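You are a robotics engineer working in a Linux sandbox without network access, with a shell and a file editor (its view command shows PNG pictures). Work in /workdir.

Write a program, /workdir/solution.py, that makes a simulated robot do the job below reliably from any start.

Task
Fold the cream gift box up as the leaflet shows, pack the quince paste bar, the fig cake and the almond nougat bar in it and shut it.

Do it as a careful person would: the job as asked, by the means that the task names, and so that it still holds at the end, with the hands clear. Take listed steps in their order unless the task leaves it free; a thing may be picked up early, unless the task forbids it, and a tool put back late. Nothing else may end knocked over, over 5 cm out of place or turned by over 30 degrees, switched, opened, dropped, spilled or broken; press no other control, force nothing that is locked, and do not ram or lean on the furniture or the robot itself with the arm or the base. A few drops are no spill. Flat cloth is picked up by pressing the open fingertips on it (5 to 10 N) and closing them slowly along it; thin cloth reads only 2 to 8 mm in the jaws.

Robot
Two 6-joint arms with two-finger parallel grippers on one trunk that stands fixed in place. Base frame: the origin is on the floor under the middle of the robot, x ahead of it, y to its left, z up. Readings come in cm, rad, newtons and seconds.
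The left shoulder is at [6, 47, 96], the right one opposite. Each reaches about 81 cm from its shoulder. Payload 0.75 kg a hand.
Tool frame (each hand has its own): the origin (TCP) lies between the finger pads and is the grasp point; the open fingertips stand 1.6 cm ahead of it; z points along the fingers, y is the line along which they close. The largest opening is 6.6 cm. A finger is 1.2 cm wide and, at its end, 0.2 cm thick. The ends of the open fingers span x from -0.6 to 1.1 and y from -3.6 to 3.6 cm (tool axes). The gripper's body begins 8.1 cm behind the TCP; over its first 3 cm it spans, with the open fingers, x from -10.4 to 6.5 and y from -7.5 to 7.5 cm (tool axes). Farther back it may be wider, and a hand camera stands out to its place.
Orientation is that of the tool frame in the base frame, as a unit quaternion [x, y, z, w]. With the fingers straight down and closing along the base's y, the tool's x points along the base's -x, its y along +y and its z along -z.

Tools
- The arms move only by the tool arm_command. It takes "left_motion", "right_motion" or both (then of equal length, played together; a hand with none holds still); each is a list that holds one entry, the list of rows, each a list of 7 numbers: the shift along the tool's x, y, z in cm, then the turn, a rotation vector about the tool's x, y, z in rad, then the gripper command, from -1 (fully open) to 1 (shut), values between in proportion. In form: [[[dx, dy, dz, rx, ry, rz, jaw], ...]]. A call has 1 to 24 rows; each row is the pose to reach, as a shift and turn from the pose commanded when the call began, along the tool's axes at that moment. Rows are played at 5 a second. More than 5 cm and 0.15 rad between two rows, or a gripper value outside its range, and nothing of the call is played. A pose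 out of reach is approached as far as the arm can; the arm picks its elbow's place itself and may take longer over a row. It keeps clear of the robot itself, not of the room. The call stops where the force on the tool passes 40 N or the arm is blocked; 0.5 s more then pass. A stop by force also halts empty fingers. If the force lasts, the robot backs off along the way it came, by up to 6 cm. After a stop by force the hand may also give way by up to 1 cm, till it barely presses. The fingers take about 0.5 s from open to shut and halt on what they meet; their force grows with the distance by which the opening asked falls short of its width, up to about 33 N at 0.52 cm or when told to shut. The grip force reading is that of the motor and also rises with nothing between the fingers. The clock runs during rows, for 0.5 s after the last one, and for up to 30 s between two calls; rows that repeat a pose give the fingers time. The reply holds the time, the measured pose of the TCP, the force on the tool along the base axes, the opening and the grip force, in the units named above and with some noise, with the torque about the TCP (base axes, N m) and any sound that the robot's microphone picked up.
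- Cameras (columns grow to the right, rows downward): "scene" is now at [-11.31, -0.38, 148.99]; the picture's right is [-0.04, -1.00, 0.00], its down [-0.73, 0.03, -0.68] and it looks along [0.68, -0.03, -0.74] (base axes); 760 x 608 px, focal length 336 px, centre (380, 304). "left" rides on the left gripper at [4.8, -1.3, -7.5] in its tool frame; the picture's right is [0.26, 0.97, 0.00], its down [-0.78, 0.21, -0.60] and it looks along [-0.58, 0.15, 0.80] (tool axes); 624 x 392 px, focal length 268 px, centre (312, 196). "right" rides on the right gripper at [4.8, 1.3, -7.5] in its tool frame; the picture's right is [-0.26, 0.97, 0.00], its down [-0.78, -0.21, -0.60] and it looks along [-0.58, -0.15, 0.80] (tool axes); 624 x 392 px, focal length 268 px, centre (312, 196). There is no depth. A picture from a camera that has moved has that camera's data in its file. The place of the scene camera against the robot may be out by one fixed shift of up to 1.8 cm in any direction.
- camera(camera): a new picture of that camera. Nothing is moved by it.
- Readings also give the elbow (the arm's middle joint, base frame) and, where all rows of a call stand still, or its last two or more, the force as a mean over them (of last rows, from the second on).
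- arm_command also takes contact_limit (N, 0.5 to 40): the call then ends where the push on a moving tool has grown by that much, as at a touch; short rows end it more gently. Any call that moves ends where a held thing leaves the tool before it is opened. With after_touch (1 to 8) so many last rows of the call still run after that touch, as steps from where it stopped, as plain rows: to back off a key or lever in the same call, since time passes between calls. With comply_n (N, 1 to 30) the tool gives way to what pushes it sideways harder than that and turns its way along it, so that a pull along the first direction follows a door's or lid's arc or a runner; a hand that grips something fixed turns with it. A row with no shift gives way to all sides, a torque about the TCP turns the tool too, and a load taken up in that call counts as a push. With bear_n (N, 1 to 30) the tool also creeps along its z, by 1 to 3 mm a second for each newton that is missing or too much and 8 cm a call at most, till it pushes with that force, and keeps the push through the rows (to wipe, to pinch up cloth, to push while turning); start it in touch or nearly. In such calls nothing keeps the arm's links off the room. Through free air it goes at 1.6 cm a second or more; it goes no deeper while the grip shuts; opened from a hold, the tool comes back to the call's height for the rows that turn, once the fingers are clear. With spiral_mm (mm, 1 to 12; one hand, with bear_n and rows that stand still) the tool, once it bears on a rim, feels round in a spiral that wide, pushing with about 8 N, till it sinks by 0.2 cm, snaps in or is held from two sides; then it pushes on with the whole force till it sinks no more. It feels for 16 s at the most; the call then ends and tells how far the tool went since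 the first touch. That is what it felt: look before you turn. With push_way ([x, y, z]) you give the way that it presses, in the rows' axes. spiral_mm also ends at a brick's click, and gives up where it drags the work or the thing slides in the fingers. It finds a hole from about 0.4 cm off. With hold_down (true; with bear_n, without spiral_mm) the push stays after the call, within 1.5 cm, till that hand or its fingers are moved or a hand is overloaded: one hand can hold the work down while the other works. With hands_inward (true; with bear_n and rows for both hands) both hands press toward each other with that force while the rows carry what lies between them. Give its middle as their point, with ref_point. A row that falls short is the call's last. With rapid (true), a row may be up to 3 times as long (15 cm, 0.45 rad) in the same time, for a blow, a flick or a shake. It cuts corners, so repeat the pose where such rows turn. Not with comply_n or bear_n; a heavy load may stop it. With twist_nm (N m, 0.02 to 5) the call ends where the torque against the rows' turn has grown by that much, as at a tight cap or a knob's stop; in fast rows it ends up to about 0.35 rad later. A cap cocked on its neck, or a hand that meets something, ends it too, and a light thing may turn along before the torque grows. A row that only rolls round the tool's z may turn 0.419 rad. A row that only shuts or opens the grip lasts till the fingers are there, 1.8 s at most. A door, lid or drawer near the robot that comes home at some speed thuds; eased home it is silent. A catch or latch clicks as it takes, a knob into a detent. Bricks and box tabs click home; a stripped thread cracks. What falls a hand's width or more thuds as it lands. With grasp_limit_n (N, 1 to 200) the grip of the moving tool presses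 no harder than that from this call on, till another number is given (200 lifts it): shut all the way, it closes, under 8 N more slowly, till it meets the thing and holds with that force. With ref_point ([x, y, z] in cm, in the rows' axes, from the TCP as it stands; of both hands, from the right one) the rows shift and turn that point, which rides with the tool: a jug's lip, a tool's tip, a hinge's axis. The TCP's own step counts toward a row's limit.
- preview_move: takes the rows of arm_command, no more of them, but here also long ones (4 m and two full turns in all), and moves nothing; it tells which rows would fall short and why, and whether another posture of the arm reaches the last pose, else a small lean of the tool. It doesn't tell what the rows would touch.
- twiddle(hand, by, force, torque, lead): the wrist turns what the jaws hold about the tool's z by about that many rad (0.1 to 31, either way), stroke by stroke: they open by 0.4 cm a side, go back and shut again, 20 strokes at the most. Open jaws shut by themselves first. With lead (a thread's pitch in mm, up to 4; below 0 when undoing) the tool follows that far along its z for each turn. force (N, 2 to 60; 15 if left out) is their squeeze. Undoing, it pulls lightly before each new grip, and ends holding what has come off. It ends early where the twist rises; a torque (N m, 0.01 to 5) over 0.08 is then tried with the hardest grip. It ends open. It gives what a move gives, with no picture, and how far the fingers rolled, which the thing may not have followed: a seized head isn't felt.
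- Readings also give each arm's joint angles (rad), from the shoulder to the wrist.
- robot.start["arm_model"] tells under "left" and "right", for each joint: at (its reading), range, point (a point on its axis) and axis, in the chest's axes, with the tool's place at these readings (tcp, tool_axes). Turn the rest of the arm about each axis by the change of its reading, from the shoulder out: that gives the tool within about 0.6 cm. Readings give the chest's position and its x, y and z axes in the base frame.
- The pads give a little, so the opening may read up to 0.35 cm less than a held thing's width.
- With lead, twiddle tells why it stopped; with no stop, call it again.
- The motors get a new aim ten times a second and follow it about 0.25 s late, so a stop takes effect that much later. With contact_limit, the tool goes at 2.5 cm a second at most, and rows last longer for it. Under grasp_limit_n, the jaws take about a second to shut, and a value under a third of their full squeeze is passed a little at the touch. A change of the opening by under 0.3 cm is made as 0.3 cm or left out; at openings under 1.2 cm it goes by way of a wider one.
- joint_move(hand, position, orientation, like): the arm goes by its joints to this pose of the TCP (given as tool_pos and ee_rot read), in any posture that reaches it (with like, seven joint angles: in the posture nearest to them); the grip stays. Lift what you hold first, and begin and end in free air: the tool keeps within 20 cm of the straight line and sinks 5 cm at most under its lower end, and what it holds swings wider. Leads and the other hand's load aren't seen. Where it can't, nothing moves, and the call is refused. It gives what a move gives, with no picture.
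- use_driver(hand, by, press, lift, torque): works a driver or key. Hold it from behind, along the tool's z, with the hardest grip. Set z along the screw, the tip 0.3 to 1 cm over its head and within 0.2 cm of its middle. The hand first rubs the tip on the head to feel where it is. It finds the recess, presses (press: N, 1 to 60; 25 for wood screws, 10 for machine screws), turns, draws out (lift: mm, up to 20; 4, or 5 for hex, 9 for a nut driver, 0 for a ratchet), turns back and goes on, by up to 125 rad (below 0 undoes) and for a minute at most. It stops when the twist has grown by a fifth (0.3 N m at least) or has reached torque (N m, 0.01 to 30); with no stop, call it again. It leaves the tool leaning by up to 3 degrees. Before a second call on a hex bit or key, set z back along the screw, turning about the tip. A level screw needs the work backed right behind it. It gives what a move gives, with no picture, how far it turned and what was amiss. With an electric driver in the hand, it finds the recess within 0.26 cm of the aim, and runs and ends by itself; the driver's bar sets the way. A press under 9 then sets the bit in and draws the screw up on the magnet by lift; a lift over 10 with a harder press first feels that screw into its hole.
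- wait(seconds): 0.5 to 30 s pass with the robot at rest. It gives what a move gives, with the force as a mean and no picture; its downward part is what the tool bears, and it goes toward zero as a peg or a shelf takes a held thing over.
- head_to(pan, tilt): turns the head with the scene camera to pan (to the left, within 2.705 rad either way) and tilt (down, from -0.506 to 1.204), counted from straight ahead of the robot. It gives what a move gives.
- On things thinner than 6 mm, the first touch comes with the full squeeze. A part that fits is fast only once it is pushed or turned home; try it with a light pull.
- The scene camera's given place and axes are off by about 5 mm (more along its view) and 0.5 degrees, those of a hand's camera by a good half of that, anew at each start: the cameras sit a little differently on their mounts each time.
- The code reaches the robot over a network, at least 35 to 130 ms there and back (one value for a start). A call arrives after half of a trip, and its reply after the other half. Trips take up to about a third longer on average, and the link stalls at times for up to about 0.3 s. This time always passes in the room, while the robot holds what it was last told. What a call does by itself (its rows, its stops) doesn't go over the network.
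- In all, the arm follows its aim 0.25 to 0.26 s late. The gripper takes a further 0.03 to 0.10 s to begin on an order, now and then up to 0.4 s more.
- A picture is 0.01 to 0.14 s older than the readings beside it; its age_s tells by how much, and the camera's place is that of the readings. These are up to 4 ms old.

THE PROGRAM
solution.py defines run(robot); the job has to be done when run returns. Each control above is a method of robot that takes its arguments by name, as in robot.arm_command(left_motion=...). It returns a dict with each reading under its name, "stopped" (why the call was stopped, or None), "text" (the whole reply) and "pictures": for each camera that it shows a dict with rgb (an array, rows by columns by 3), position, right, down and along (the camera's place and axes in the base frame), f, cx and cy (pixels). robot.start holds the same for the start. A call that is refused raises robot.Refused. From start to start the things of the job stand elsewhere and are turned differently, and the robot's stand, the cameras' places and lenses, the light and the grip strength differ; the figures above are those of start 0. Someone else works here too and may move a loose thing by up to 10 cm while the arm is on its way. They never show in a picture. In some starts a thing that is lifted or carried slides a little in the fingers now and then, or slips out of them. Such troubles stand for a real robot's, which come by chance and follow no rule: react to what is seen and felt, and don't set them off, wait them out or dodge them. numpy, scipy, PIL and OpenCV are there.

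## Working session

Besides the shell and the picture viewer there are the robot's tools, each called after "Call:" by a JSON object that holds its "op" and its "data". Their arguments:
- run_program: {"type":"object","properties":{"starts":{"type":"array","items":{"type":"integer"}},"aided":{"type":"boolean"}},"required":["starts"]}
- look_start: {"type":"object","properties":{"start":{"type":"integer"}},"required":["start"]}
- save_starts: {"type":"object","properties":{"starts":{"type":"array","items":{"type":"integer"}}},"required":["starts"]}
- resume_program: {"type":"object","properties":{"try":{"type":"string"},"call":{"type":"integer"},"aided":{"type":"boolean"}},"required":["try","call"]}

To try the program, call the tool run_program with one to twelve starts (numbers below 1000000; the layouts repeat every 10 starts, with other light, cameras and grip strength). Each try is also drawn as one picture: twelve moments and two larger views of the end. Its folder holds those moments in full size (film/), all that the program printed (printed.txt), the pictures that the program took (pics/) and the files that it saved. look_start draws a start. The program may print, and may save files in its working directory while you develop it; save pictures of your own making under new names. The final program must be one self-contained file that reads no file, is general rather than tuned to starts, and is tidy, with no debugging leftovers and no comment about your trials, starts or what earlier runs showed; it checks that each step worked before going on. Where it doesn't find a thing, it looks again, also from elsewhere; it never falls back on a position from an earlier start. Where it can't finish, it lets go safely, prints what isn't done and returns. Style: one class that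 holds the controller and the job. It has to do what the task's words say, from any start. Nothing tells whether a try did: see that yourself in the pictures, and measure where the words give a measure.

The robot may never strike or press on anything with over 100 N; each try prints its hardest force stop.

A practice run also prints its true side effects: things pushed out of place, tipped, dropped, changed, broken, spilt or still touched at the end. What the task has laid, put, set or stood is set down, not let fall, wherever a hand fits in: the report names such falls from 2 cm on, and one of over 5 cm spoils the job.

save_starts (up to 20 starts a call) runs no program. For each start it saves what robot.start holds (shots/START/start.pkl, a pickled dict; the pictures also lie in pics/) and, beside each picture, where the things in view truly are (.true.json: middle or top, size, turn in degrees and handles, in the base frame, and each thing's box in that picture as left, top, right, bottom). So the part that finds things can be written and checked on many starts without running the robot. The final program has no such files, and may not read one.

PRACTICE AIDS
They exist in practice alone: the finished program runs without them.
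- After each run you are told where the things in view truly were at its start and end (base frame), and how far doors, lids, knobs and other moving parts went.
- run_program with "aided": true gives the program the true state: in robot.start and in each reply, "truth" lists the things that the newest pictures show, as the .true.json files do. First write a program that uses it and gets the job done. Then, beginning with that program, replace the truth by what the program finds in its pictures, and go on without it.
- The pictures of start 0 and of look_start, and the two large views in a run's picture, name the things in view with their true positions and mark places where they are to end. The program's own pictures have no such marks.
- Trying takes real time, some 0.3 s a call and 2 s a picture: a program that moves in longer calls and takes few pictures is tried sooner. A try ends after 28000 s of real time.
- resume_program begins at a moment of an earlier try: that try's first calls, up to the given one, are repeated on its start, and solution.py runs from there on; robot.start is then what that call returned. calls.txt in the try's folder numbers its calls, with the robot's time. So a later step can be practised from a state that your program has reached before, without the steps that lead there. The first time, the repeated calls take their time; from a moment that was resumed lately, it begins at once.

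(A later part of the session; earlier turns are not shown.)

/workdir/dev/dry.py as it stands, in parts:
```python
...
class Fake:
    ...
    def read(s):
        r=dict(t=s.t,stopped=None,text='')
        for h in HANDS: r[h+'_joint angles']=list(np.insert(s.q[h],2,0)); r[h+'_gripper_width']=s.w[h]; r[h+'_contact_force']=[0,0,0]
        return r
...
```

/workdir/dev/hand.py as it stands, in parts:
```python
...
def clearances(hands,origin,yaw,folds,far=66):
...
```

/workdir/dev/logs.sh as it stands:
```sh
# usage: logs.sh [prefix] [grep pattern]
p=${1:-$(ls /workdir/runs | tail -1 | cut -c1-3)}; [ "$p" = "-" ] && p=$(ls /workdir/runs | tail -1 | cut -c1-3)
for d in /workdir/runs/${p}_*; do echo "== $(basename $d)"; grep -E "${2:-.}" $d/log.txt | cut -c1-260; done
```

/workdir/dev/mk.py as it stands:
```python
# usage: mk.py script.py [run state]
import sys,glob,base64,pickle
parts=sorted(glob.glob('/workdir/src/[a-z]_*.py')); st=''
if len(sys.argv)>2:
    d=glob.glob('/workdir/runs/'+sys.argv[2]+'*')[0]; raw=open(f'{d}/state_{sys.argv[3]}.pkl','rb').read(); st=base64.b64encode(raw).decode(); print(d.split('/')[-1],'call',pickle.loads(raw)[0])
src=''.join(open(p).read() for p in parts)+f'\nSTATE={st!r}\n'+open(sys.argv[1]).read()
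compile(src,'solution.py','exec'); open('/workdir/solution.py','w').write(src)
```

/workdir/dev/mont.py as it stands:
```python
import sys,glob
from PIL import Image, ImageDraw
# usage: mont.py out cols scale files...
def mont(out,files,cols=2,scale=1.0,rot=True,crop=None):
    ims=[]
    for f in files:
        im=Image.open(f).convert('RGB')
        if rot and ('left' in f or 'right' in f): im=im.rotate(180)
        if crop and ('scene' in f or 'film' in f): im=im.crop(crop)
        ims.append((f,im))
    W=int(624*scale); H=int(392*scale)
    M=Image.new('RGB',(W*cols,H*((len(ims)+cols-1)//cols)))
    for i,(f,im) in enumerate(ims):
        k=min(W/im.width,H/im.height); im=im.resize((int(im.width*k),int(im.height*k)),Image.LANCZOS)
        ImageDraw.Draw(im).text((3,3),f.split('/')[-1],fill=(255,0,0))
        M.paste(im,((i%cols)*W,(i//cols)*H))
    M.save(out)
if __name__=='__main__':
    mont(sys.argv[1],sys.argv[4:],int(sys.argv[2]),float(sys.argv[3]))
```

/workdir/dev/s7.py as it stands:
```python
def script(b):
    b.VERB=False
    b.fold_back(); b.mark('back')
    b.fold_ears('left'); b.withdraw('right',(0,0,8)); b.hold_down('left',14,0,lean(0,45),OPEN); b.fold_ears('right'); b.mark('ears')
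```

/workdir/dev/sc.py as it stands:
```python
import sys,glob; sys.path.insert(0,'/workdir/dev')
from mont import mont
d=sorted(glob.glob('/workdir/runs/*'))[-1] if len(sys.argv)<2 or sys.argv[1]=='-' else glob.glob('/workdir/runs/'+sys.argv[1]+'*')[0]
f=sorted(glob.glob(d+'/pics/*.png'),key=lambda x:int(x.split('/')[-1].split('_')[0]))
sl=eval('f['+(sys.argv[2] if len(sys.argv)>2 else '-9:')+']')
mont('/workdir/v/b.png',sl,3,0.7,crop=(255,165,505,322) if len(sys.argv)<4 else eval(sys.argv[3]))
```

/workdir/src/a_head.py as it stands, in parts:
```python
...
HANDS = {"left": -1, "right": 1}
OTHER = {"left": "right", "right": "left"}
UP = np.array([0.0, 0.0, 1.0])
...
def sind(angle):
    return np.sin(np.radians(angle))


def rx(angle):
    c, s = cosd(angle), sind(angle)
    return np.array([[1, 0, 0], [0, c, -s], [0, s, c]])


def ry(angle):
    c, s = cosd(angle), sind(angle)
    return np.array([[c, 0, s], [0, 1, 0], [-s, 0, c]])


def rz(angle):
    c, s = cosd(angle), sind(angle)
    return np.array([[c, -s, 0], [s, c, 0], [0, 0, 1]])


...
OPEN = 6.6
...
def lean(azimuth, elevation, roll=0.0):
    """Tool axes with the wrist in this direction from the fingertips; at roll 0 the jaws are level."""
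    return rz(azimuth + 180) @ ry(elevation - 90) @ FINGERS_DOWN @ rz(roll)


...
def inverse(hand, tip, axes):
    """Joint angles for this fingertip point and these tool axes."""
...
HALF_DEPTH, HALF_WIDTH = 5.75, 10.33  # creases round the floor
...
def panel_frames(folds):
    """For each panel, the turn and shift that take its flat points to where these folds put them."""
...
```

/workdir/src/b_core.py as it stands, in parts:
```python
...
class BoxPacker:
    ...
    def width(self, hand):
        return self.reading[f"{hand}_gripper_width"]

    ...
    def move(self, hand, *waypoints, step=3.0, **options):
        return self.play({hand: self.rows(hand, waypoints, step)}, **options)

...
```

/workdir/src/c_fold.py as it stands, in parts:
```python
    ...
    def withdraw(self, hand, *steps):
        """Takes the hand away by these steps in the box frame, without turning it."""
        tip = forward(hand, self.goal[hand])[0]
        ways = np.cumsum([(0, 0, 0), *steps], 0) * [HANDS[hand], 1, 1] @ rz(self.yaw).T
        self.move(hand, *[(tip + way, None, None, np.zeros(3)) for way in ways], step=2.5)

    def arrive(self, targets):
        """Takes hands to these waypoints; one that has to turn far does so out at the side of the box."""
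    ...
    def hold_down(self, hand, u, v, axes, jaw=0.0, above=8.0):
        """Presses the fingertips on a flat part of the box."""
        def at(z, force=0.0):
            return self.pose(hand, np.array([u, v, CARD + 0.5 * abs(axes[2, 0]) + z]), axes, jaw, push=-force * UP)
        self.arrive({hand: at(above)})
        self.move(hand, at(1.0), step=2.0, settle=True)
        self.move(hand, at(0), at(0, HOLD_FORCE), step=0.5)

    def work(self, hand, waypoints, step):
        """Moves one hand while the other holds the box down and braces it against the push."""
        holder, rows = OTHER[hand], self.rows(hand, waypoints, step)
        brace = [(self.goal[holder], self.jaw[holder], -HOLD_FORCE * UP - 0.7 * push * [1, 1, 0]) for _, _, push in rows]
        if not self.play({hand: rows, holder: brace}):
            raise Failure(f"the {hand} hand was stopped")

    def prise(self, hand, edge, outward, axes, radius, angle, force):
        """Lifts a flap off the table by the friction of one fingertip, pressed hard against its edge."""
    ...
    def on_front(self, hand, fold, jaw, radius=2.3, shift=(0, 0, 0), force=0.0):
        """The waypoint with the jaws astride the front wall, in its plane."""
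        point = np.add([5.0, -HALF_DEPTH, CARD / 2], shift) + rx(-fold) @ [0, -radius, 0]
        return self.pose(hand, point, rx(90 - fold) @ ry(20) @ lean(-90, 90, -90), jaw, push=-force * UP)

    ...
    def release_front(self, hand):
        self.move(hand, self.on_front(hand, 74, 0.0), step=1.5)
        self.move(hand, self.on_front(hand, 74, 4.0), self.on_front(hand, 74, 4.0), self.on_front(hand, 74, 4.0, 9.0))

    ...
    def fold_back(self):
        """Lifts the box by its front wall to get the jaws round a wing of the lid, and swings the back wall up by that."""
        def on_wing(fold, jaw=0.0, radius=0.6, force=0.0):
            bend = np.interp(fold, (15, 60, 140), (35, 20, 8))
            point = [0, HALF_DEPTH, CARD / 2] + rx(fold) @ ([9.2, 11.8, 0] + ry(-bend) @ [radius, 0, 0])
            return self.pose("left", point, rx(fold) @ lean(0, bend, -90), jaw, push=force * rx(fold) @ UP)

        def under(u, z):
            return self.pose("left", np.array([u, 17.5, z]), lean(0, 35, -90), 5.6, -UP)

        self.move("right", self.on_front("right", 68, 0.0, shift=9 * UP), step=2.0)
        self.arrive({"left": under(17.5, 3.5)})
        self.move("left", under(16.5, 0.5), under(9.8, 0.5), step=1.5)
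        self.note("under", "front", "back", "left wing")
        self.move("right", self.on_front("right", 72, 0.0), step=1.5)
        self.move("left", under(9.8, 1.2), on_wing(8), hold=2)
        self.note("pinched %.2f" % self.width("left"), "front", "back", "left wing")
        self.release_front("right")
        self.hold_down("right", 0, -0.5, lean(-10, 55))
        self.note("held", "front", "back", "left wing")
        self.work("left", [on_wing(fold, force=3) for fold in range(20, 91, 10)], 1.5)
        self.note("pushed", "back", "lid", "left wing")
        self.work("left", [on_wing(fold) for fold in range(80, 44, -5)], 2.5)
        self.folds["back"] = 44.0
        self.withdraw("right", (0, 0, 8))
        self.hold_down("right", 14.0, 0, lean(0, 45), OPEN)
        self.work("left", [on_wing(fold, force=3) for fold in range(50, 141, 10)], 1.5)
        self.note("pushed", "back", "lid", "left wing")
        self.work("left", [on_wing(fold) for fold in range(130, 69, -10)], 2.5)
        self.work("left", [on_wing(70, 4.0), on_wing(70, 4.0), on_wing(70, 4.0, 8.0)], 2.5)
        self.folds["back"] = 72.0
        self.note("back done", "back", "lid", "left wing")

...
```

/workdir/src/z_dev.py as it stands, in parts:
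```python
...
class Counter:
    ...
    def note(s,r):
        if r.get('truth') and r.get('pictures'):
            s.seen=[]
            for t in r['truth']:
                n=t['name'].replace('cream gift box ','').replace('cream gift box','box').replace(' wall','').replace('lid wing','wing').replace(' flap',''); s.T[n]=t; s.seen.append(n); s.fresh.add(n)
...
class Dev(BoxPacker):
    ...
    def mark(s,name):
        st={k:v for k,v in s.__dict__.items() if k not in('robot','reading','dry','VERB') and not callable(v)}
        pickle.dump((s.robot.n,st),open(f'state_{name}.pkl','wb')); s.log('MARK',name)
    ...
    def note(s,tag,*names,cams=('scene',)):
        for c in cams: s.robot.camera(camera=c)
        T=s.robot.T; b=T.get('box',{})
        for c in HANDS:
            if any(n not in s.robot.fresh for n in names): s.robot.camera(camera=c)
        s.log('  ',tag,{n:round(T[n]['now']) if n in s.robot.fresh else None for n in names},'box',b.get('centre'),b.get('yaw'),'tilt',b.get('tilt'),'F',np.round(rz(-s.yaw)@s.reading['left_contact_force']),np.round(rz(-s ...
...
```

```bash
cd /workdir && cat > /tmp/k.py <<'E'
exec(open('/workdir/src/a_head.py').read()); np.set_printoptions(precision=2,suppress=True,linewidth=200)
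def pose(point,axes,cx=37.5):
    f=rz(-90); return np.array([cx,0,74])+f@point,f@axes
for roll in (90,):
  for phi in (0,20,35):
    out=[]
    for fold in (8,30,50,70,90,110,125,140):
        bend=np.interp(fold,(15,60,140),(35,20,5)); ph=phi*min(1,fold/70)
        point=[0,5.75,.15]+rx(fold)@([9.2,11.8,0]+ry(-bend)@[.6,0,0]); A=rx(fold)@ry(-bend)@lean(ph,0,roll)
        try: q=inverse('right',*pose(point,A)); out.append(str(q[[1,3,4,5]]))
        except OutOfReach as e: out.append('X'+str(e)[-26:])
    print(roll,phi,*out,sep='\n   ')
E
python3 /tmp/k.py
```

```text
90
   0
   [ 0.98  1.31  0.85 -0.61]
   [ 0.82  1.77  0.78 -1.34]
   [ 0.76  2.08  0.95 -1.94]
   [ 0.73  2.21  1.14 -2.42]
   [ 0.74  2.26  1.32 -2.85]
   Xmit: [0.78 2.24 1.47 3.01]
   [0.83 2.2  1.53 2.69]
   [0.89 2.16 1.57 2.38]
90
   20
   [ 1.01  1.26  0.9  -0.56]
   [ 0.85  1.46  0.85 -1.06]
   [ 0.73  1.61  0.87 -1.53]
   [ 0.61  1.73  0.84 -1.97]
   [ 0.53  2.05  0.88 -2.6 ]
   Xmit: [0.53 2.31 1.01 3.09]
   [0.59 2.46 1.16 2.69]
   [0.7  2.56 1.32 2.32]
90
   35
   [ 1.02  1.22  0.93 -0.52]
   [ 0.89  1.27  0.93 -0.88]
   [ 0.76  1.27  0.93 -1.2 ]
   [ 0.59  1.21  0.8  -1.47]
   [ 0.44  1.65  0.61 -2.17]
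   X [ 0.39  2.31  0.62 -3.08]
   [0.43 2.71 0.8  2.64]
   [0.56 2.94 1.08 2.25]
```

```bash
cd /workdir && python3 - <<'E'
p='src/c_fold.py'; s=open(p).read()
a=s.index('        def on_wing('); b=s.index('        self.move("right", self.on_front("right", 68')
s=s[:a]+'''        def on_wing(fold, jaw, radius=0.4, force=0.0):
            turn, normal = min(fold, 90), rx(fold) @ UP
            bend, slant = np.interp(fold, (15, 60, 140), (35, 20, 10)), np.interp(fold, (15, 70), (0, 18))
            point = rx(fold) @ ([9.2, 11.8, -0.9 * sind(fold - turn)] + ry(-bend) @ [radius, 0, 0])
            return self.pose("left", point + [0, HALF_DEPTH, 0], rx(turn) @ ry(-bend) @ lean(slant, 0, 90), jaw,
                             -normal, force * normal)

        def under(u, z):
            return self.pose("left", np.array([u, 17.5, z]), lean(0, 35, 90), 5.6, -UP)

'''+s[b:]
a=s.index('        self.move("left", under(9.8, 1.2)'); b=s.index('        self.folds["back"] = 72.0')
s=s[:a]+'''        self.move("left", under(9.8, 1.2), on_wing(8, 0.0), hold=2)
        self.note("pinched %.2f" % self.width("left"), "front", "back", "left wing")
        self.release_front("right")
        self.hold_down("right", 0, -0.5, lean(-10, 55))
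        self.note("held", "front", "back", "left wing")
        self.work("left", [on_wing(8, 1.5)] + [on_wing(fold, 2.0, force=3) for fold in range(20, 91, 10)], 1.5)
        self.note("pushed", "back", "lid", "left wing")
        self.work("left", [on_wing(fold, 3.0) for fold in range(80, 39, -10)], 2.5)
        self.folds["back"] = 44.0
        self.withdraw("right", (0, 0, 8))
        self.hold_down("right", 14.0, 0, lean(0, 45), OPEN)
        self.work("left", [on_wing(fold, OPEN, force=3) for fold in range(55, 146, 10)], 1.5)
        self.note("pushed", "back", "lid", "left wing")
        self.work("left", [on_wing(fold, OPEN) for fold in range(130, 59, -10)] + [on_wing(60, OPEN, 8.0)], 2.5)
'''+s[b:]
open(p,'w').write(s)
E
python3 dev/mk.py dev/s7.py 028 front && python3 dev/dry.py | head -18
```

```text
028_start7 call 90
#91 fold_back 5 R.f+|front:0.7@1
#95 fold_back 8 L.f+|left wing:0.1@5 L.f+|lid:0.5@7
#99 fold_back 6 R.f+|front:-0.2@5 R.f-|front:-0.1@5
#104 fold_back/release_front 1 R.f+|front:-0.3@0 R.f-|front:-0.1@0
#123 fold_back/hold_down 4 R.f+|right outer:0.8@3 R.f-|right outer:0.8@3
#124 fold_back/hold_down 6 R.f+|right outer:-0.0@1 R.f-|right outer:-0.0@1 R.f-|right top:0.6@1 R.f+|right top:0.6@1 R.f+|right front ear:0.7@1Traceback (most recent call last):
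  File "/workdir/dev/dry.py", line 38, in <module>
    try: script(b)
         ~~~~~~^^^
  File "<string>", line 945, in script
  File "<string>", line 858, in fold_back
  File "<string>", line 924, in work
  File "<string>", line 753, in work
  File "<string>", line 367, in rows
  File "<string>", line 112, in inverse
OutOfReach: a joint of the left arm is at its limit: [ 0.56  2.37  1.08 -2.96]
```

```bash
cd /workdir && sed -i 's/turn, normal = min(fold, 90), rx(fold) @ UP/turn, normal = min(fold, 85), rx(fold) @ UP/; s/np.interp(fold, (15, 60, 140), (35, 20, 10)), np.interp(fold, (15, 70), (0, 18))/np.interp(fold, (15, 60), (35, 18)), np.interp(fold, (15, 70), (0, 18))/' src/c_fold.py && python3 dev/mk.py dev/s7.py 028 front && python3 dev/dry.py | tail -n +6 | head -8
```

```text
028_start7 call 90
#124 fold_back/hold_down 6 R.f+|right outer:-0.0@1 R.f-|right outer:-0.0@1 R.f-|right top:0.6@1 R.f+|right top:0.6@1 R.f+|right front ear:0.7@1
#125 fold_back 22 L.f+|left wing:0.4@1 L.f+|lid:0.4@1
#135 fold_ears 28 L.f-|left back ear:-0.5@5 L.f+|left back ear:-0.3@7 L.rail|left wing:0.8@27
#145 fold_ears 28 L.f+|left front ear:-0.5@5 L.f-|left front ear:-0.4@7 L.f-|front:0.7@27
#153 withdraw 8 R.f-|right outer:-0.0@1 R.f+|right outer:-0.0@1 R.f+|right top:0.6@1 R.f-|right top:0.6@1 R.f+|right front ear:0.7@1
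#156 hold_down 6 L.f-|left outer:0.1@1 L.f+|left outer:0.1@1 L.f+|left top:0.6@1 L.f-|left top:0.6@1
#159 fold_ears 28 R.f+|right back ear:-0.5@5 R.f-|right back ear:-0.3@7 R.rail|right wing:0.8@27
#169 fold_ears 28 R.f-|right front ear:-0.5@7 R.f+|right front ear:-0.5@9 R.f+|front:0.7@27
```

Call:
{"op": "resume_program", "data": {"try": "028_start7", "call": 90, "aided": true}}

```text
start 7: the program ran to its end; ended at 273 s after 78 calls; force stops 0; side effects: gift left side is still touched; picture: runs/030_start7/film.png
truly, at the start (base frame, cm): cream gift box middle [37.3, -10.1, 74.1], turned -60.0 degrees; quince paste bar middle [36.7, 33.9, 75.0], turned -105.0 degrees; cream gift box inside top [37.6, -9.9, 74.3], turned -60.0 degrees; fig cake middle [46.9, 31.6, 75.0], turned 27.0 degrees; almond nougat bar middle [30.0, -37.5, 75.0], turned -171.0 degrees; cream gift box left inner wall middle [27.8, 6.3, 74.1], turned to 0.0 degrees (shut 90.0, open 0.0); cream gift box left wall top middle [29.3, 3.8, 74.1], turned to 0.0 degrees (shut 90.0, open 0.0); cream gift box left back ear middle [38.2, 4.9, 74.1], turned to 0.0 degrees (shut 90.0, open 0.0); cream gift box front wall middle [30.1, -14.3, 74.1], turned to 0.0 degrees (shut 90.0, open 0.0); cream gift box left outer wall middle [30.8, 1.2, 74.1], turned to -0.0 degrees (shut 90.0, open 0.0); cream gift box right front ear middle [36.4, -25.0, 74.1], turned to -0.0 degrees (shut 90.0, open 0.0); cream gift box left lid wing middle [46.2, 8.0, 74.1], turned to 0.0 degrees (shut 90.0, open 0.0); cream gift box right outer wall middle [43.8, -21.3, 74.1], turned to -0.0 degrees (shut 90.0, open 0.0); cream gift box left front ear middle [23.9, -3.4, 74.1], turned to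 -0.0 degrees (shut 90.0, open 0.0); cream gift box right wall top middle [45.3, -23.9, 74.1], turned to 0.0 degrees (shut 90.0, open 0.0); cream gift box back wall middle [44.6, -5.8, 74.1], turned to -0.0 degrees (shut 90.0, open 0.0)
truly, at the end (base frame, cm): cream gift box middle [38.4, 0.6, 74.1], turned -89.0 degrees; quince paste bar middle [36.7, 33.9, 75.0], turned -105.0 degrees; cream gift box inside top [38.8, 0.6, 74.3], turned -89.0 degrees; fig cake middle [46.9, 31.6, 75.0], turned 27.0 degrees; almond nougat bar middle [30.0, -37.5, 75.0], turned -171.0 degrees; cream gift box left wall top middle [38.0, 16.6, 74.1], turned to 0.3 degrees (shut 90.0, open 0.0); cream gift box left outer wall middle [38.1, 13.6, 74.1], turned to -0.0 degrees (shut 90.0, open 0.0); cream gift box left inner wall middle [38.0, 19.5, 74.2], turned to 0.0 degrees (shut 90.0, open 0.0); cream gift box right wall top middle [38.8, -15.4, 74.2], turned to 0.9 degrees (shut 90.0, open 0.0); cream gift box right inner wall middle [38.8, -18.3, 74.2], turned to -0.0 degrees (shut 90.0, open 0.0); cream gift box left front ear middle [33.5, 11.1, 77.5], turned to 75.3 degrees (shut 90.0, open 0.0); cream gift box left back ear middle [43.1, 11.4, 77.6], turned to 75.2 degrees (shut 90.0, open 0.0); cream gift box right outer wall middle [38.7, -12.4, 74.2], turned to 0.0 degrees (shut 90.0, open 0.0); cream gift box right front ear middle [33.9, -10.1, 77.5], turned to 75.1 degrees (shut 90.0, open 0.0); cream gift box right back ear middle [43.6, -9.8, 77.6], turned to 77.0 degrees (shut 90.0, open 0.0); cream gift box right lid wing middle [50.0, -10.3, 83.6], turned to 0.1 degrees (shut 90.0, open 0.0)
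truly, parts that move: cream gift box left inner wall turns from 90 (shut) to 0 (open) degrees: 0 at the start, 0 to 0 on the way, 0 at the end; cream gift box left wall top turns from 90 (shut) to 0 (open) degrees: 0 at the start, 0 to 0.3 on the way, 0.3 at the end; cream gift box left back ear turns from 90 (shut) to 0 (open) degrees: 0 at the start, -1 to 148.3 on the way, 75.2 at the end; cream gift box front wall turns from 90 (shut) to 0 (open) degrees: 0 at the start, 0 to 76.8 on the way, 63.5 at the end; cream gift box left outer wall turns from 90 (shut) to 0 (open) degrees: -0 at the start, -0 to 1 on the way, -0 at the end; cream gift box right front ear turns from 90 (shut) to 0 (open) degrees: -0 at the start, -0 to 148.2 on the way, 75.1 at the end; cream gift box left lid wing turns from 90 (shut) to 0 (open) degrees: 0 at the start, 0 to 36 on the way, 18.1 at the end; cream gift box right outer wall turns from 90 (shut) to 0 (open) degrees: -0 at the start, -0.1 to 1.4 on the way, 0 at the end
```

```bash
cd /workdir && sh dev/logs.sh
```

```text
== 030_start7
#96 180s    under {'front': 55, 'back': 0, 'left wing': 1} box [37.9, -0.1, 81.1] -90.0 tilt 15 F [-5. -9.  4.] [-2.  1. -5.]
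#99 184s    pinched 0.22 {'front': 73, 'back': 2, 'left wing': 36} box [38.3, 0.5, 74.3] -90.0 tilt 2 F [ 5. 11. -2.] [ 4. -3. 10.]
#107 195s    held {'front': 71, 'back': 9, 'left wing': 36} box [38.5, 0.5, 74.1] -90.0 tilt 0 F [ 3.  6. -1.] [ 1.  1. 16.]
#109 199s    pushed {'back': 88, 'lid': 7, 'left wing': 22} box [38.4, 0.5, 74.1] -89.0 tilt 0 F [ 2.  9. -7.] [ 4. -4. 17.]
#120 217s    pushed {'back': None, 'lid': 11, 'left wing': 20} box [38.3, 0.6, 74.2] -89.0 tilt 0 F [1. 6. 2.] [ 4. -5. 24.]
#124 221s    back done {'back': None, 'lid': None, 'left wing': 18} box [38.3, 0.6, 74.1] -88.0 tilt 0 F [ 2.  7. -6.] [ 3. -5. 21.]
#124 221s MARK back
#127 223s    look 311 err [-0.42 -0.29] -1.1 {'back': (69, None)}
#130 230s    pushed {'back': 58, 'left back ear': 148} box [38.3, 0.6, 74.1] -88.0 tilt 0 F [-4. -5.  3.] [ 3. -5. 22.]
#134 232s    ear done {'back': None, 'left back ear': 75} box [38.3, 0.6, 74.1] -88.0 tilt 0 F [ 3.  4. -6.] [ 4. -5. 22.]
#137 234s    look 242 err [-0.42 -0.32] -1.3 {'front': (70, 71)}
#140 241s    pushed {'front': 63, 'left front ear': 149} box [38.3, 0.6, 74.1] -88.0 tilt 0 F [1. 1. 2.] [ 4. -4. 22.]
#144 243s    ear done {'front': None, 'left front ear': 75} box [38.3, 0.6, 74.1] -88.0 tilt 0 F [ 1.  0. -5.] [ 4. -4. 22.]
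#151 252s    look 205 err [-0.25 -0.33] -0.3 {'back': (63, None)}
#154 260s    pushed {'back': 59, 'right back ear': 151} box [38.4, 0.6, 74.1] -89.0 tilt 0 F [-4. -5. 24.] [ 4. -5.  4.]
#158 262s    ear done {'back': None, 'right back ear': 77} box [38.4, 0.6, 74.1] -89.0 tilt 0 F [-5. -4. 25.] [-3.  5. -8.]
#161 264s    look 188 err [-0.22 -0.35] -0.2 {'front': (70, 63)}
#164 271s    pushed {'front': 64, 'right front ear': 148} box [38.4, 0.6, 74.1] -89.0 tilt 0 F [-4. -5. 23.] [-0.  4.  2.]
#168 273s    ear done {'front': None, 'right front ear': 75} box [38.4, 0.6, 74.1] -89.0 tilt 0 F [-6. -5. 24.] [ 0. -1. -7.]
#168 273s MARK ears
```

```bash
cd /workdir && cat > dev/end.py <<'E'
import sys,glob
from PIL import Image
d=sorted(glob.glob('/workdir/runs/*'))[-1] if len(sys.argv)<2 else glob.glob('/workdir/runs/'+sys.argv[1]+'*')[0]
Image.open(d+'/film.png').crop((0,600,1280,1000)).save('/workdir/v/b.png')
E
python3 dev/sc.py - -6: "(270,170,500,330)"
```

```text
(no output)
```

View /workdir/v/b.png

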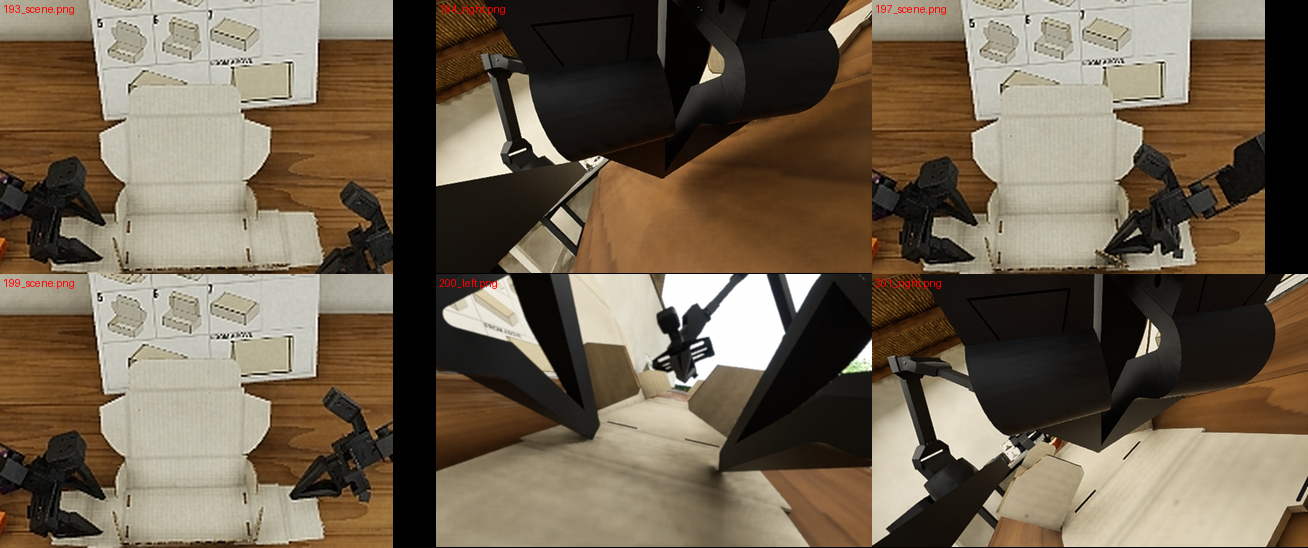

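```bash
cd /workdir && cat >> src/c_fold.py <<'E'

    def fold_side(self, hand):
        """Raises a side's outer wall, rolls its inner wall over the ears and squeezes the tabs home."""
        names = [f"{hand} {part}" for part in ("outer", "top", "inner", "front ear", "back ear")] + ["front", "back"]

        def at(outer, roll, elevation, jaw, finger, radius=3.6, force=0.0):
            turn, shift = panel_frames({"right outer": outer, "right top": roll / 2, "right inner": roll / 2})["right inner"]
            axes = rx(np.interp(outer + roll, (60, 150), (0, 20))) @ lean(0, elevation, 90)
            return self.pose(hand, turn @ [16.3 + radius, 0, -0.1] + shift, axes, jaw, finger, force * turn @ UP)

        outer_finger, inner_finger = (1, 0, -1), (-1, 0, 0)
        self.hold_down(OTHER[hand], 3.0, 0, lean(-8, 55))
        self.prise(hand, (21.6, 0), 0, lean(0, 72, 90), 11.3, 32, 8)
        self.note("prised", *names[:3])
        self.arrive({hand: at(14, 0, 28, OPEN, outer_finger, 7.5)})
        self.work(hand, [at(2, 0, 28, OPEN, outer_finger, radius) for radius in (6.8, 3.0)], 1.0)
        self.work(hand, [at(outer, outer / 5, 28, OPEN, outer_finger, 3.2, 2) for outer in range(10, 91, 10)], 1.5)
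        self.note("up", *names)
        self.mark("up")
        for roll in (45, 70, 90):
            self.work(hand, [at(92, roll - d, 28 + 0.3 * (roll - d - 18), OPEN, outer_finger, force=3) for d in (12, 0)], 0.8)
            self.note(f"roll {roll}", *names)
        self.work(hand, [at(92, 95, 52, 0.0, outer_finger, force=3)] * 2, 0.8)
        self.work(hand, [at(92, 100, 95, 0.0, inner_finger, force=3), at(92, 100, 97, 5.8, inner_finger, force=3)], 0.8)
        self.note("astride", *names)
        self.mark("astride")
        for roll, jaw in ((120, 5.2), (140, 4.0), (160, 2.6), (175, 1.4)):
            self.work(hand, [at(90, roll, 90, jaw, inner_finger, force=2)], 0.5)
            self.note(f"roll {roll}", *names)
        tip, axes, _, _ = at(90, 180, 90, 1.0, inner_finger)
        self.move(hand, (tip, axes, 0.0, -5 * UP), hold=4)
        self.note("squeezed %.2f" % self.width(hand), *names)
        self.move(hand, (tip, axes, 4.0, np.zeros(3)), hold=2)
        self.withdraw(hand, (0, 0, 8))
        self.note("released", *names)
E
cat > dev/s9.py <<'E'
def script(b):
    b.folds.update(front=64,back=62); b.withdraw('left',(0,0,8))
    b.fold_side('right'); b.mark('side')
E
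python3 dev/mk.py dev/s9.py 030 ears && python3 dev/dry.py | cut -c1-200
```

```text
030_start7 call 168
#169 withdraw 8 L.f-|left outer:0.1@1 L.f+|left outer:0.1@1 L.f-|left top:0.6@1 L.f+|left top:0.6@1
#173 fold_side/hold_down 4 L.cam|left front ear:0.2@3
#174 fold_side/hold_down 6 L.cam|left front ear:-0.6@1
#175 prise/arrive 3 L.cam|left front ear:-0.6@1
#176 prise/arrive 12 L.cam|left front ear:-0.6@1
#177 prise/arrive 3 L.cam|left front ear:-0.6@1
#178 fold_side/prise 3 L.cam|left front ear:-0.6@1 R.f-|right inner:0.7@2
#179 fold_side/prise 12 L.cam|left front ear:-0.6@1 R.f-|right inner:-0.1@7
#181 fold_side/prise 26 L.cam|left front ear:-0.6@1 R.f-|right inner:-0.1@1
#182 fold_side/prise 6 L.cam|left front ear:-0.6@1
#186 fold_side/arrive 2 L.cam|left front ear:-0.6@1
#187 fold_side/arrive 7 L.cam|left front ear:-0.6@1
#188 fold_side/arrive 3 L.cam|left front ear:-0.6@1
#189 fold_side 7 L.cam|left front ear:-0.6@1 R.f-|right inner:-0.2@6
#190 fold_side 17 L.cam|left front ear:-0.6@1
#194 fold_side 5 L.cam|left front ear:-0.6@1
#198 fold_side 4 L.cam|left front ear:-0.6@1
#202 fold_side 3 L.cam|left front ear:-0.6@1
#206 fold_side 6 L.cam|left front ear:-0.6@1
#207 fold_side 11 L.cam|left front ear:-0.6@1 L.d405|R.rail:-1.0@7
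#211 fold_side 4 L.cam|left front ear:-0.6@1 L.d405|R.rail:0.8@1 R.f-|right front ear:0.7@3
#215 fold_side 3 L.cam|left front ear:-0.6@1 R.f-|right front ear:0.1@2 R.f-|right back ear:0.7@1 L.d405|R.rail:1.4@1
#219 fold_side 2 L.cam|left front ear:-0.6@1 R.f-|right front ear:-0.3@1 R.f-|right back ear:0.7@1
#223 fold_side 1 L.cam|left front ear:-0.6@0 R.f-|right front ear:-0.5@0 R.f-|right back ear:0.7@0
#227 fold_side 2 L.cam|left front ear:-0.6@1 R.f-|right front ear:-0.1@1
#231 fold_side 1 L.cam|left front ear:-0.6@0 R.f-|right front ear:0.1@0 R.f-|right back ear:0.7@0
#232 fold_side/withdraw 5 L.cam|left front ear:-0.6@1 R.f-|right front ear:0.5@1
dry ok, calls 67 time 57
```

```bash
cd /workdir && cat > dev/geo2.py <<'E'
exec(open('/workdir/src/a_head.py').read()); exec(open('/workdir/dev/hand.py').read()); np.set_printoptions(precision=2,suppress=True,linewidth=200)
O=np.array([38.,0,74]); YAW=-90
def pose(hand,point,axes,jaw=0.0,finger=(0,0,0)):
    flip=rz(YAW)@np.diag([HANDS[hand],1.,1.]); tip=point-axes[:,1]*np.sign(axes[:,1]@finger)*jaw/2
    return O+flip@tip,flip@axes@np.diag([1.,HANDS[hand],1.]),jaw
def feasible(h,p):
    try: inverse(h,*p[:2]); return True
    except OutOfReach: return False
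E
cat > /tmp/k.py <<'E'
exec(open('/workdir/dev/geo2.py').read())
def at(outer,roll,el,jaw,finger,radius=3.6):
    turn,shift=panel_frames({"right outer":outer,"right top":roll/2,"right inner":roll/2})["right inner"]
    return pose('right',turn@[16.3+radius,0,-0.1]+shift,rx(np.interp(outer+roll,(60,150),(0,15)))@lean(0,el,90),jaw,finger)
W=[at(92,100,85,0,(-1,0,0)),at(92,100,95,5.8,(-1,0,0)),at(92,90,50,OPEN,(1,0,-1))]
ears={f'{h} {w} ear':75 for h in HANDS for w in('front','back')}
F1=dict(ears,front=70,back=66); F2={**ears,'front':86,'back':86,'left outer':90,'left top':90,'left inner':90,'left front ear':90,'left back ear':90}
res=[]
for u,v,az,el,roll in itertools.product((3,4.5),(-1.5,0,1.2),(-35,-15,0),(50,58,66),(-60,0,30,60,90,150,-120)):
    H=pose('left',np.array([u,v,0.5]),lean(az,el,roll))
    if not feasible('left',H): continue
    c=[min(v_ for k,v_ in clearances({'left':H},O,YAW,F).items() if not(k[0][2]=='f' and k[1] in('floor','table'))) for F in (F1,F2)]
    if min(c)<0.3: continue
    d=min(v_ for w in W for k,v_ in clearances({'left':H,'right':w},O,YAW,F1).items() if k[1][:2]=='R.')
    res.append((min(*c,d-0.5),(u,v,az,el,roll),np.array(c+[d])))
for r in sorted(res,key=lambda r:-r[0])[:10]: print(r[1:])
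E
time python3 /tmp/k.py
```

```text
((3, -1.5, -15, 66, 150), array([1.38, 0.57, 1.32]))
((3, 0, -35, 58, 150), array([0.55, 0.6 , 1.82]))
((4.5, 0, -35, 66, 150), array([1.56, 0.54, 2.17]))
((4.5, 1.2, -35, 66, -120), array([1.28, 0.71, 1.01]))
((4.5, 0, -35, 66, -120), array([1.42, 0.71, 0.99]))
((3, -1.5, -15, 66, -60), array([1.12, 0.56, 0.96]))
((3, 0, -35, 66, 150), array([1.43, 1.  , 0.91]))
((4.5, -1.5, -35, 66, 150), array([1.4 , 0.41, 2.24]))
((3, -1.5, -35, 66, 150), array([1.63, 0.4 , 1.25]))
((3, 0, 0, 66, -60), array([0.63, 0.56, 0.9 ]))
real	0m3.751s
user	0m3.775s
sys	0m0.059s
```

```bash
cd /workdir && python3 - <<'E'
p='src/c_fold.py'; s=open(p).read()
s=s.replace("self.hold_down(OTHER[hand], 3.0, 0, lean(-8, 55))","self.hold_down(OTHER[hand], 3.5, 0, lean(-35, 62, 150))")
s=s.replace("(60, 150), (0, 20))","(60, 150), (0, 15))").replace("at(92, 100, 95, 0.0, inner_finger, force=3), at(92, 100, 97, 5.8","at(92, 100, 86, 0.0, inner_finger, force=3), at(92, 100, 95, 5.8")
open(p,'w').write(s)
E
python3 dev/mk.py dev/s9.py 030 ears && python3 dev/dry.py | cut -c1-200
```

```text
030_start7 call 168
#169 withdraw 8 L.f-|left outer:0.1@1 L.f+|left outer:0.1@1 L.f-|left top:0.6@1 L.f+|left top:0.6@1
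#179 fold_side/prise 3 R.f-|right inner:0.7@2
#180 fold_side/prise 12 R.f-|right inner:-0.1@7
#182 fold_side/prise 26 R.f-|right inner:-0.1@1
#190 fold_side 7 R.f-|right inner:-0.2@6
#203 fold_side 3 L.cam|R.f+:1.7@2
#216 fold_side 3 R.f-|right front ear:0.4@2 R.f-|right back ear:0.7@1
#220 fold_side 2 R.f-|right front ear:0.1@1 R.f-|right back ear:0.7@1
#224 fold_side 1 R.f-|right front ear:-0.1@0 R.f-|right back ear:0.6@0
#228 fold_side 2 R.f-|right front ear:0.0@1
#232 fold_side 1 R.f-|right front ear:0.1@0 R.f-|right back ear:0.6@0
#233 fold_side/withdraw 5 R.f-|right front ear:0.8@1
dry ok, calls 68 time 62
```

Call:
{"op": "resume_program", "data": {"try": "030_start7", "call": 168, "aided": true}}

```text
start 7: the program ran to its end; ended at 337 s after 46 calls; force stops 0; side effects: gift is still touched; picture: runs/031_start7/film.png
truly, at the start (base frame, cm): cream gift box middle [37.3, -10.1, 74.1], turned -60.0 degrees; quince paste bar middle [36.7, 33.9, 75.0], turned -105.0 degrees; cream gift box inside top [37.6, -9.9, 74.3], turned -60.0 degrees; fig cake middle [46.9, 31.6, 75.0], turned 27.0 degrees; almond nougat bar middle [30.0, -37.5, 75.0], turned -171.0 degrees; cream gift box left inner wall middle [27.8, 6.3, 74.1], turned to 0.0 degrees (shut 90.0, open 0.0); cream gift box left wall top middle [29.3, 3.8, 74.1], turned to 0.0 degrees (shut 90.0, open 0.0); cream gift box left back ear middle [38.2, 4.9, 74.1], turned to 0.0 degrees (shut 90.0, open 0.0); cream gift box front wall middle [30.1, -14.3, 74.1], turned to 0.0 degrees (shut 90.0, open 0.0); cream gift box left outer wall middle [30.8, 1.2, 74.1], turned to -0.0 degrees (shut 90.0, open 0.0); cream gift box right front ear middle [36.4, -25.0, 74.1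], turned to -0.0 degrees (shut 90.0, open 0.0); cream gift box left lid wing middle [46.2, 8.0, 74.1], turned to 0.0 degrees (shut 90.0, open 0.0); cream gift box right outer wall middle [43.8, -21.3, 74.1], turned to -0.0 degrees (shut 90.0, open 0.0); cream gift box left front ear middle [23.9, -3.4, 74.1], turned to -0.0 degrees (shut 90.0, open 0.0); cream gift box right wall top middle [45.3, -23.9, 74.1], turned to 0.0 degrees (shut 90.0, open 0.0); cream gift box back wall middle [44.6, -5.8, 74.1], turned to -0.0 degrees (shut 90.0, open 0.0)
truly, at the end (base frame, cm): cream gift box middle [38.5, 0.4, 74.1], turned -89.0 degrees; quince paste bar middle [36.7, 33.9, 75.0], turned -105.0 degrees; cream gift box inside top [38.9, 0.4, 74.3], turned -89.0 degrees; fig cake middle [46.9, 31.6, 75.0], turned 27.0 degrees; almond nougat bar middle [30.0, -37.5, 75.0], turned -171.0 degrees; cream gift box right inner wall middle [38.8, -12.1, 81.5], turned to 41.3 degrees (shut 90.0, open 0.0); cream gift box right wall top middle [38.8, -13.0, 78.8], turned to 16.8 degrees (shut 90.0, open 0.0); cream gift box front wall middle [31.5, 0.3, 76.5], turned to 62.0 degrees (shut 90.0, open 0.0); cream gift box left front ear middle [33.4, 10.9, 77.5], turned to 75.2 degrees (shut 90.0, open 0.0); cream gift box left back ear middle [43.2, 11.2, 77.6], turned to 75.1 degrees (shut 90.0, open 0.0); cream gift box back wall middle [45.6, 0.6, 76.4], turned to 59.5 degrees (shut 90.0, open 0.0); cream gift box left outer wall middle [38.2, 13.4, 74.2], turned to 0.1 degrees (shut 90.0, open 0.0); cream gift box right front ear middle [34.0, -9.8, 77.6], turned to 86.2 degrees (shut 90.0, open 0.0); cream gift box right back ear middle [43.6, -9.6, 77.6], turned to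 86.2 degrees (shut 90.0, open 0.0); cream gift box right outer wall middle [38.8, -11.4, 76.3], turned to 55.0 degrees (shut 90.0, open 0.0); cream gift box right lid wing middle [50.1, -10.4, 83.7], turned to 0.1 degrees (shut 90.0, open 0.0)
truly, parts that move: cream gift box left inner wall turns from 90 (shut) to 0 (open) degrees: 0 at the start, 0 to 0 on the way, 0 at the end; cream gift box left wall top turns from 90 (shut) to 0 (open) degrees: 0 at the start, 0 to 0.3 on the way, 0.3 at the end; cream gift box left back ear turns from 90 (shut) to 0 (open) degrees: 0 at the start, -1 to 148.3 on the way, 75.1 at the end; cream gift box front wall turns from 90 (shut) to 0 (open) degrees: 0 at the start, 0 to 79 on the way, 62 at the end; cream gift box left outer wall turns from 90 (shut) to 0 (open) degrees: -0 at the start, -0 to 1 on the way, 0.1 at the end; cream gift box right front ear turns from 90 (shut) to 0 (open) degrees: -0 at the start, -0 to 158.1 on the way, 86.2 at the end; cream gift box left lid wing turns from 90 (shut) to 0 (open) degrees: 0 at the start, 0 to 36 on the way, 18.1 at the end; cream gift box right outer wall turns from 90 (shut) to 0 (open) degrees: -0 at the start, -0.1 to 101.4 on the way, 55 at the end
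```

```bash
cd /workdir && sh dev/logs.sh | sed 's/right //g; s/F \[.*//'
```

```text
== 031_start7
#180 295s    look 230 err [-0.35 -0.29] -0.2 {}
#186 308s    prised {'outer': 4, 'top': -1, 'inner': 0} box [38.5, 0.5, 74.1] -89.0 tilt 0 
#192 318s    up {'outer': 91, 'top': 6, 'inner': 5, 'front ear': 92, 'back ear': 92, 'front': 64, 'back': 59} box [38.5, 0.5, 74.1] -89.0 tilt 0 
#192 318s MARK up
#194 320s    roll 45 {'outer': 100, 'top': 13, 'inner': 10, 'front ear': 113, 'back ear': 109, 'front': 63, 'back': 59} box [38.5, 0.5, 74.1] -89.0 tilt 0 
#196 321s    roll 70 {'outer': 101, 'top': 37, 'inner': 13, 'front ear': 116, 'back ear': 114, 'front': 62, 'back': 59} box [38.5, 0.5, 74.1] -89.0 tilt 0 
#198 323s    roll 90 {'outer': 101, 'top': 30, 'inner': 48, 'front ear': 117, 'back ear': 114, 'front': 62, 'back': 58} box [38.5, 0.5, 74.1] -89.0 tilt 0 
#201 327s    astride {'outer': 47, 'top': 31, 'inner': 77, 'front ear': 65, 'back ear': 68, 'front': 65, 'back': 64} box [38.5, 0.5, 74.1] -89.0 tilt 0 
#201 327s MARK astride
#203 328s    roll 120 {'outer': 54, 'top': 31, 'inner': 77, 'front ear': 73, 'back ear': 76, 'front': 63, 'back': 62} box [38.5, 0.5, 74.1] -89.0 tilt 0 
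#205 330s    roll 140 {'outer': 70, 'top': 29, 'inner': 78, 'front ear': 98, 'back ear': 99, 'front': 62, 'back': 62} box [38.5, 0.5, 74.1] -89.0 tilt 0 
#207 331s    roll 160 {'outer': 86, 'top': 29, 'inner': 75, 'front ear': 129, 'back ear': 129, 'front': 68, 'back': 67} box [38.5, 0.5, 74.1] -89.0 tilt 0 
#209 332s    roll 175 {'outer': 92, 'top': 29, 'inner': 74, 'front ear': 146, 'back ear': 145, 'front': 74, 'back': 73} box [38.5, 0.5, 74.1] -89.0 tilt 0 
#211 334s    squeezed 0.00 {'outer': 97, 'top': 29, 'inner': 74, 'front ear': 158, 'back ear': 157, 'front': 79, 'back': 78} box [38.5, 0.5, 74.1] -89.0 tilt 0 
#214 337s    released {'outer': 55, 'top': 17, 'inner': 41, 'front ear': 86, 'back ear': 86, 'front': 62, 'back': 60} box [38.5, 0.4, 74.1] -89.0 tilt 0 
#214 337s MARK side
```

```bash
cd /workdir && python3 dev/sc.py - -12: "(340,210,500,310)"
```

```text
(no output)
```

View /workdir/v/b.png

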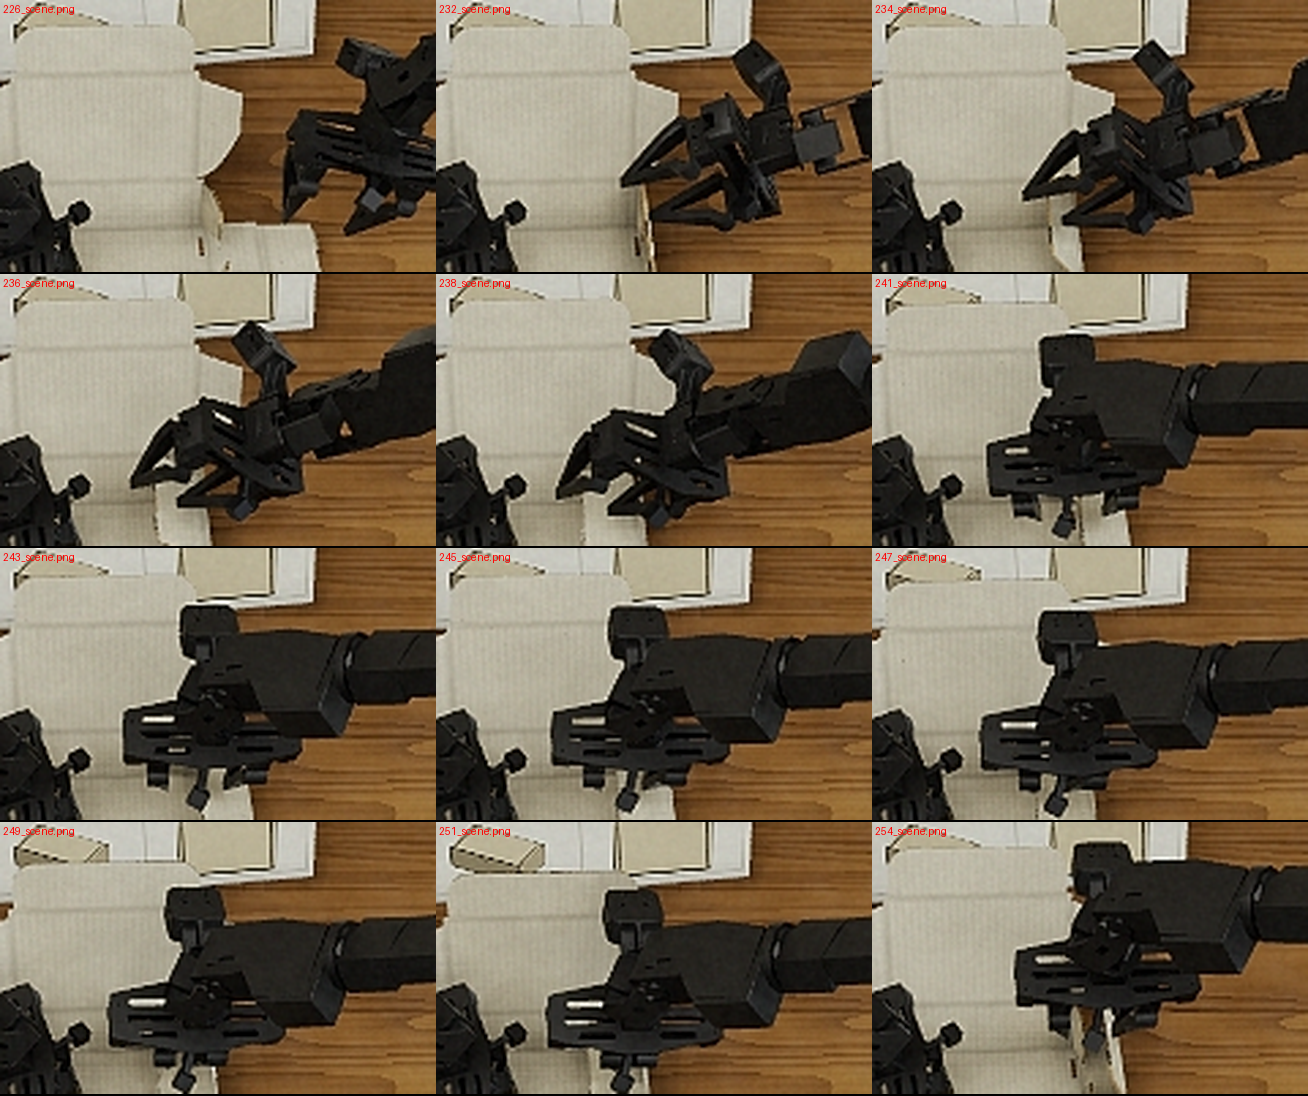

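```bash
cd /workdir && python3 - <<'E'
p='src/c_fold.py'; s=open(p).read()
a=s.index('    def fold_side(')
s=s[:a]+'''    def on_side(self, hand, outer, roll, elevation, jaw, finger, radius=3.6, force=0.0):
        """The waypoint with one fingertip on the outside of a side's inner wall, when the side is folded so far."""
        turn, shift = panel_frames({"right outer": outer, "right top": roll / 2, "right inner": roll / 2})["right inner"]
        axes = rx(np.interp(outer + roll, (60, 150), (0, 12))) @ lean(0, elevation, 90)
        return self.pose(hand, turn @ [16.3 + radius, 0, -0.1] + shift, axes, jaw, finger * np.array([1, 0, -1]),
                         force * turn @ UP)

    def raise_side(self, hand):
        """Prises up the edge of a side, slips a finger under it and swings it up."""
        names = [f"{hand} {part}" for part in ("outer", "top", "inner", "front ear", "back ear")] + ["front", "back"]
        self.hold_down(OTHER[hand], 3.5, 0, lean(-35, 62, 150))
        self.prise(hand, (21.6, 0), 0, lean(0, 72, 90), 11.3, 36, 8)
        self.note("prised", *names[:3])
        self.arrive({hand: self.on_side(hand, 14, 0, 28, OPEN, 1, 7.5)})
        self.work(hand, [self.on_side(hand, 1.5, 0, 28, OPEN, 1, radius) for radius in (6.8, 3.0)], 1.0)
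        self.work(hand, [self.on_side(hand, outer, outer / 6, 28, OPEN, 1, 3.2, 2) for outer in range(10, 91, 10)], 1.5)
        self.note("up", *names)

    def roll_side(self, hand):
        """Rolls a side's inner wall over the ears with one finger and squeezes the tabs home against the other."""
        names = [f"{hand} {part}" for part in ("outer", "top", "inner", "front ear", "back ear")] + ["front", "back"]
        self.work(hand, [self.on_side(hand, outer, 0, 28, OPEN, 1, 3.2) for outer in (70, 50, 35)]
                  + [self.on_side(hand, 30, 0, 35, OPEN, 1, 9.5), self.on_side(hand, 38, 0, 35, 5.0, -1, 7.5)], 2.5)
        self.note("rest", *names)
        self.work(hand, [self.on_side(hand, 34, 0, 35, 5.0, -1)]
                  + [self.on_side(hand, outer, outer / 6, 20 + outer / 3, 5.6, -1, force=2) for outer in range(45, 91, 15)], 1.5)
        for roll in (50, 80, 100):
            self.work(hand, [self.on_side(hand, 92, roll - d, 40 + 0.5 * (roll - d), 5.6, -1, force=3) for d in (14, 0)], 0.8)
            self.note(f"roll {roll}", *names)
        self.mark("astride")
        for roll, jaw in ((115, 5.2), (130, 4.5), (145, 3.6), (160, 2.6), (175, 1.4)):
            self.work(hand, [self.on_side(hand, 90, roll, 90, jaw, -1, force=2)], 0.5)
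            self.note(f"roll {roll}", *names)
        tip, axes, _, _ = self.on_side(hand, 90, 180, 90, 1.0, -1)
        self.move(hand, (tip, axes, 0.0, -5 * UP), hold=4)
        self.note("squeezed %.2f" % self.width(hand), *names)
        self.move(hand, (tip, axes, 4.0, np.zeros(3)), hold=2)
        self.withdraw(hand, (0, 0, 8))
        self.note("released", *names)
'''
open(p,'w').write(s)
E
cat > dev/s9.py <<'E'
def script(b):
    b.roll_side('right'); b.mark('side')
E
python3 dev/mk.py dev/s9.py 031 up && python3 dev/dry.py | cut -c1-200
```

```text
031_start7 call 192
#214 roll_side 2 R.f-|right back ear:0.7@1 R.f-|right front ear:0.8@1
#218 roll_side 2 R.f-|right front ear:0.5@1 R.f-|right back ear:0.7@1
#222 roll_side 2 R.f-|right front ear:0.2@1 R.f-|right back ear:0.6@1
#226 roll_side 1 R.f-|right front ear:0.1@0 R.f-|right back ear:0.6@0
#230 roll_side 2 R.f-|right front ear:0.1@1
#234 roll_side 1 R.f-|right front ear:0.1@0 R.f-|right back ear:0.6@0
dry ok, calls 46 time 19
```

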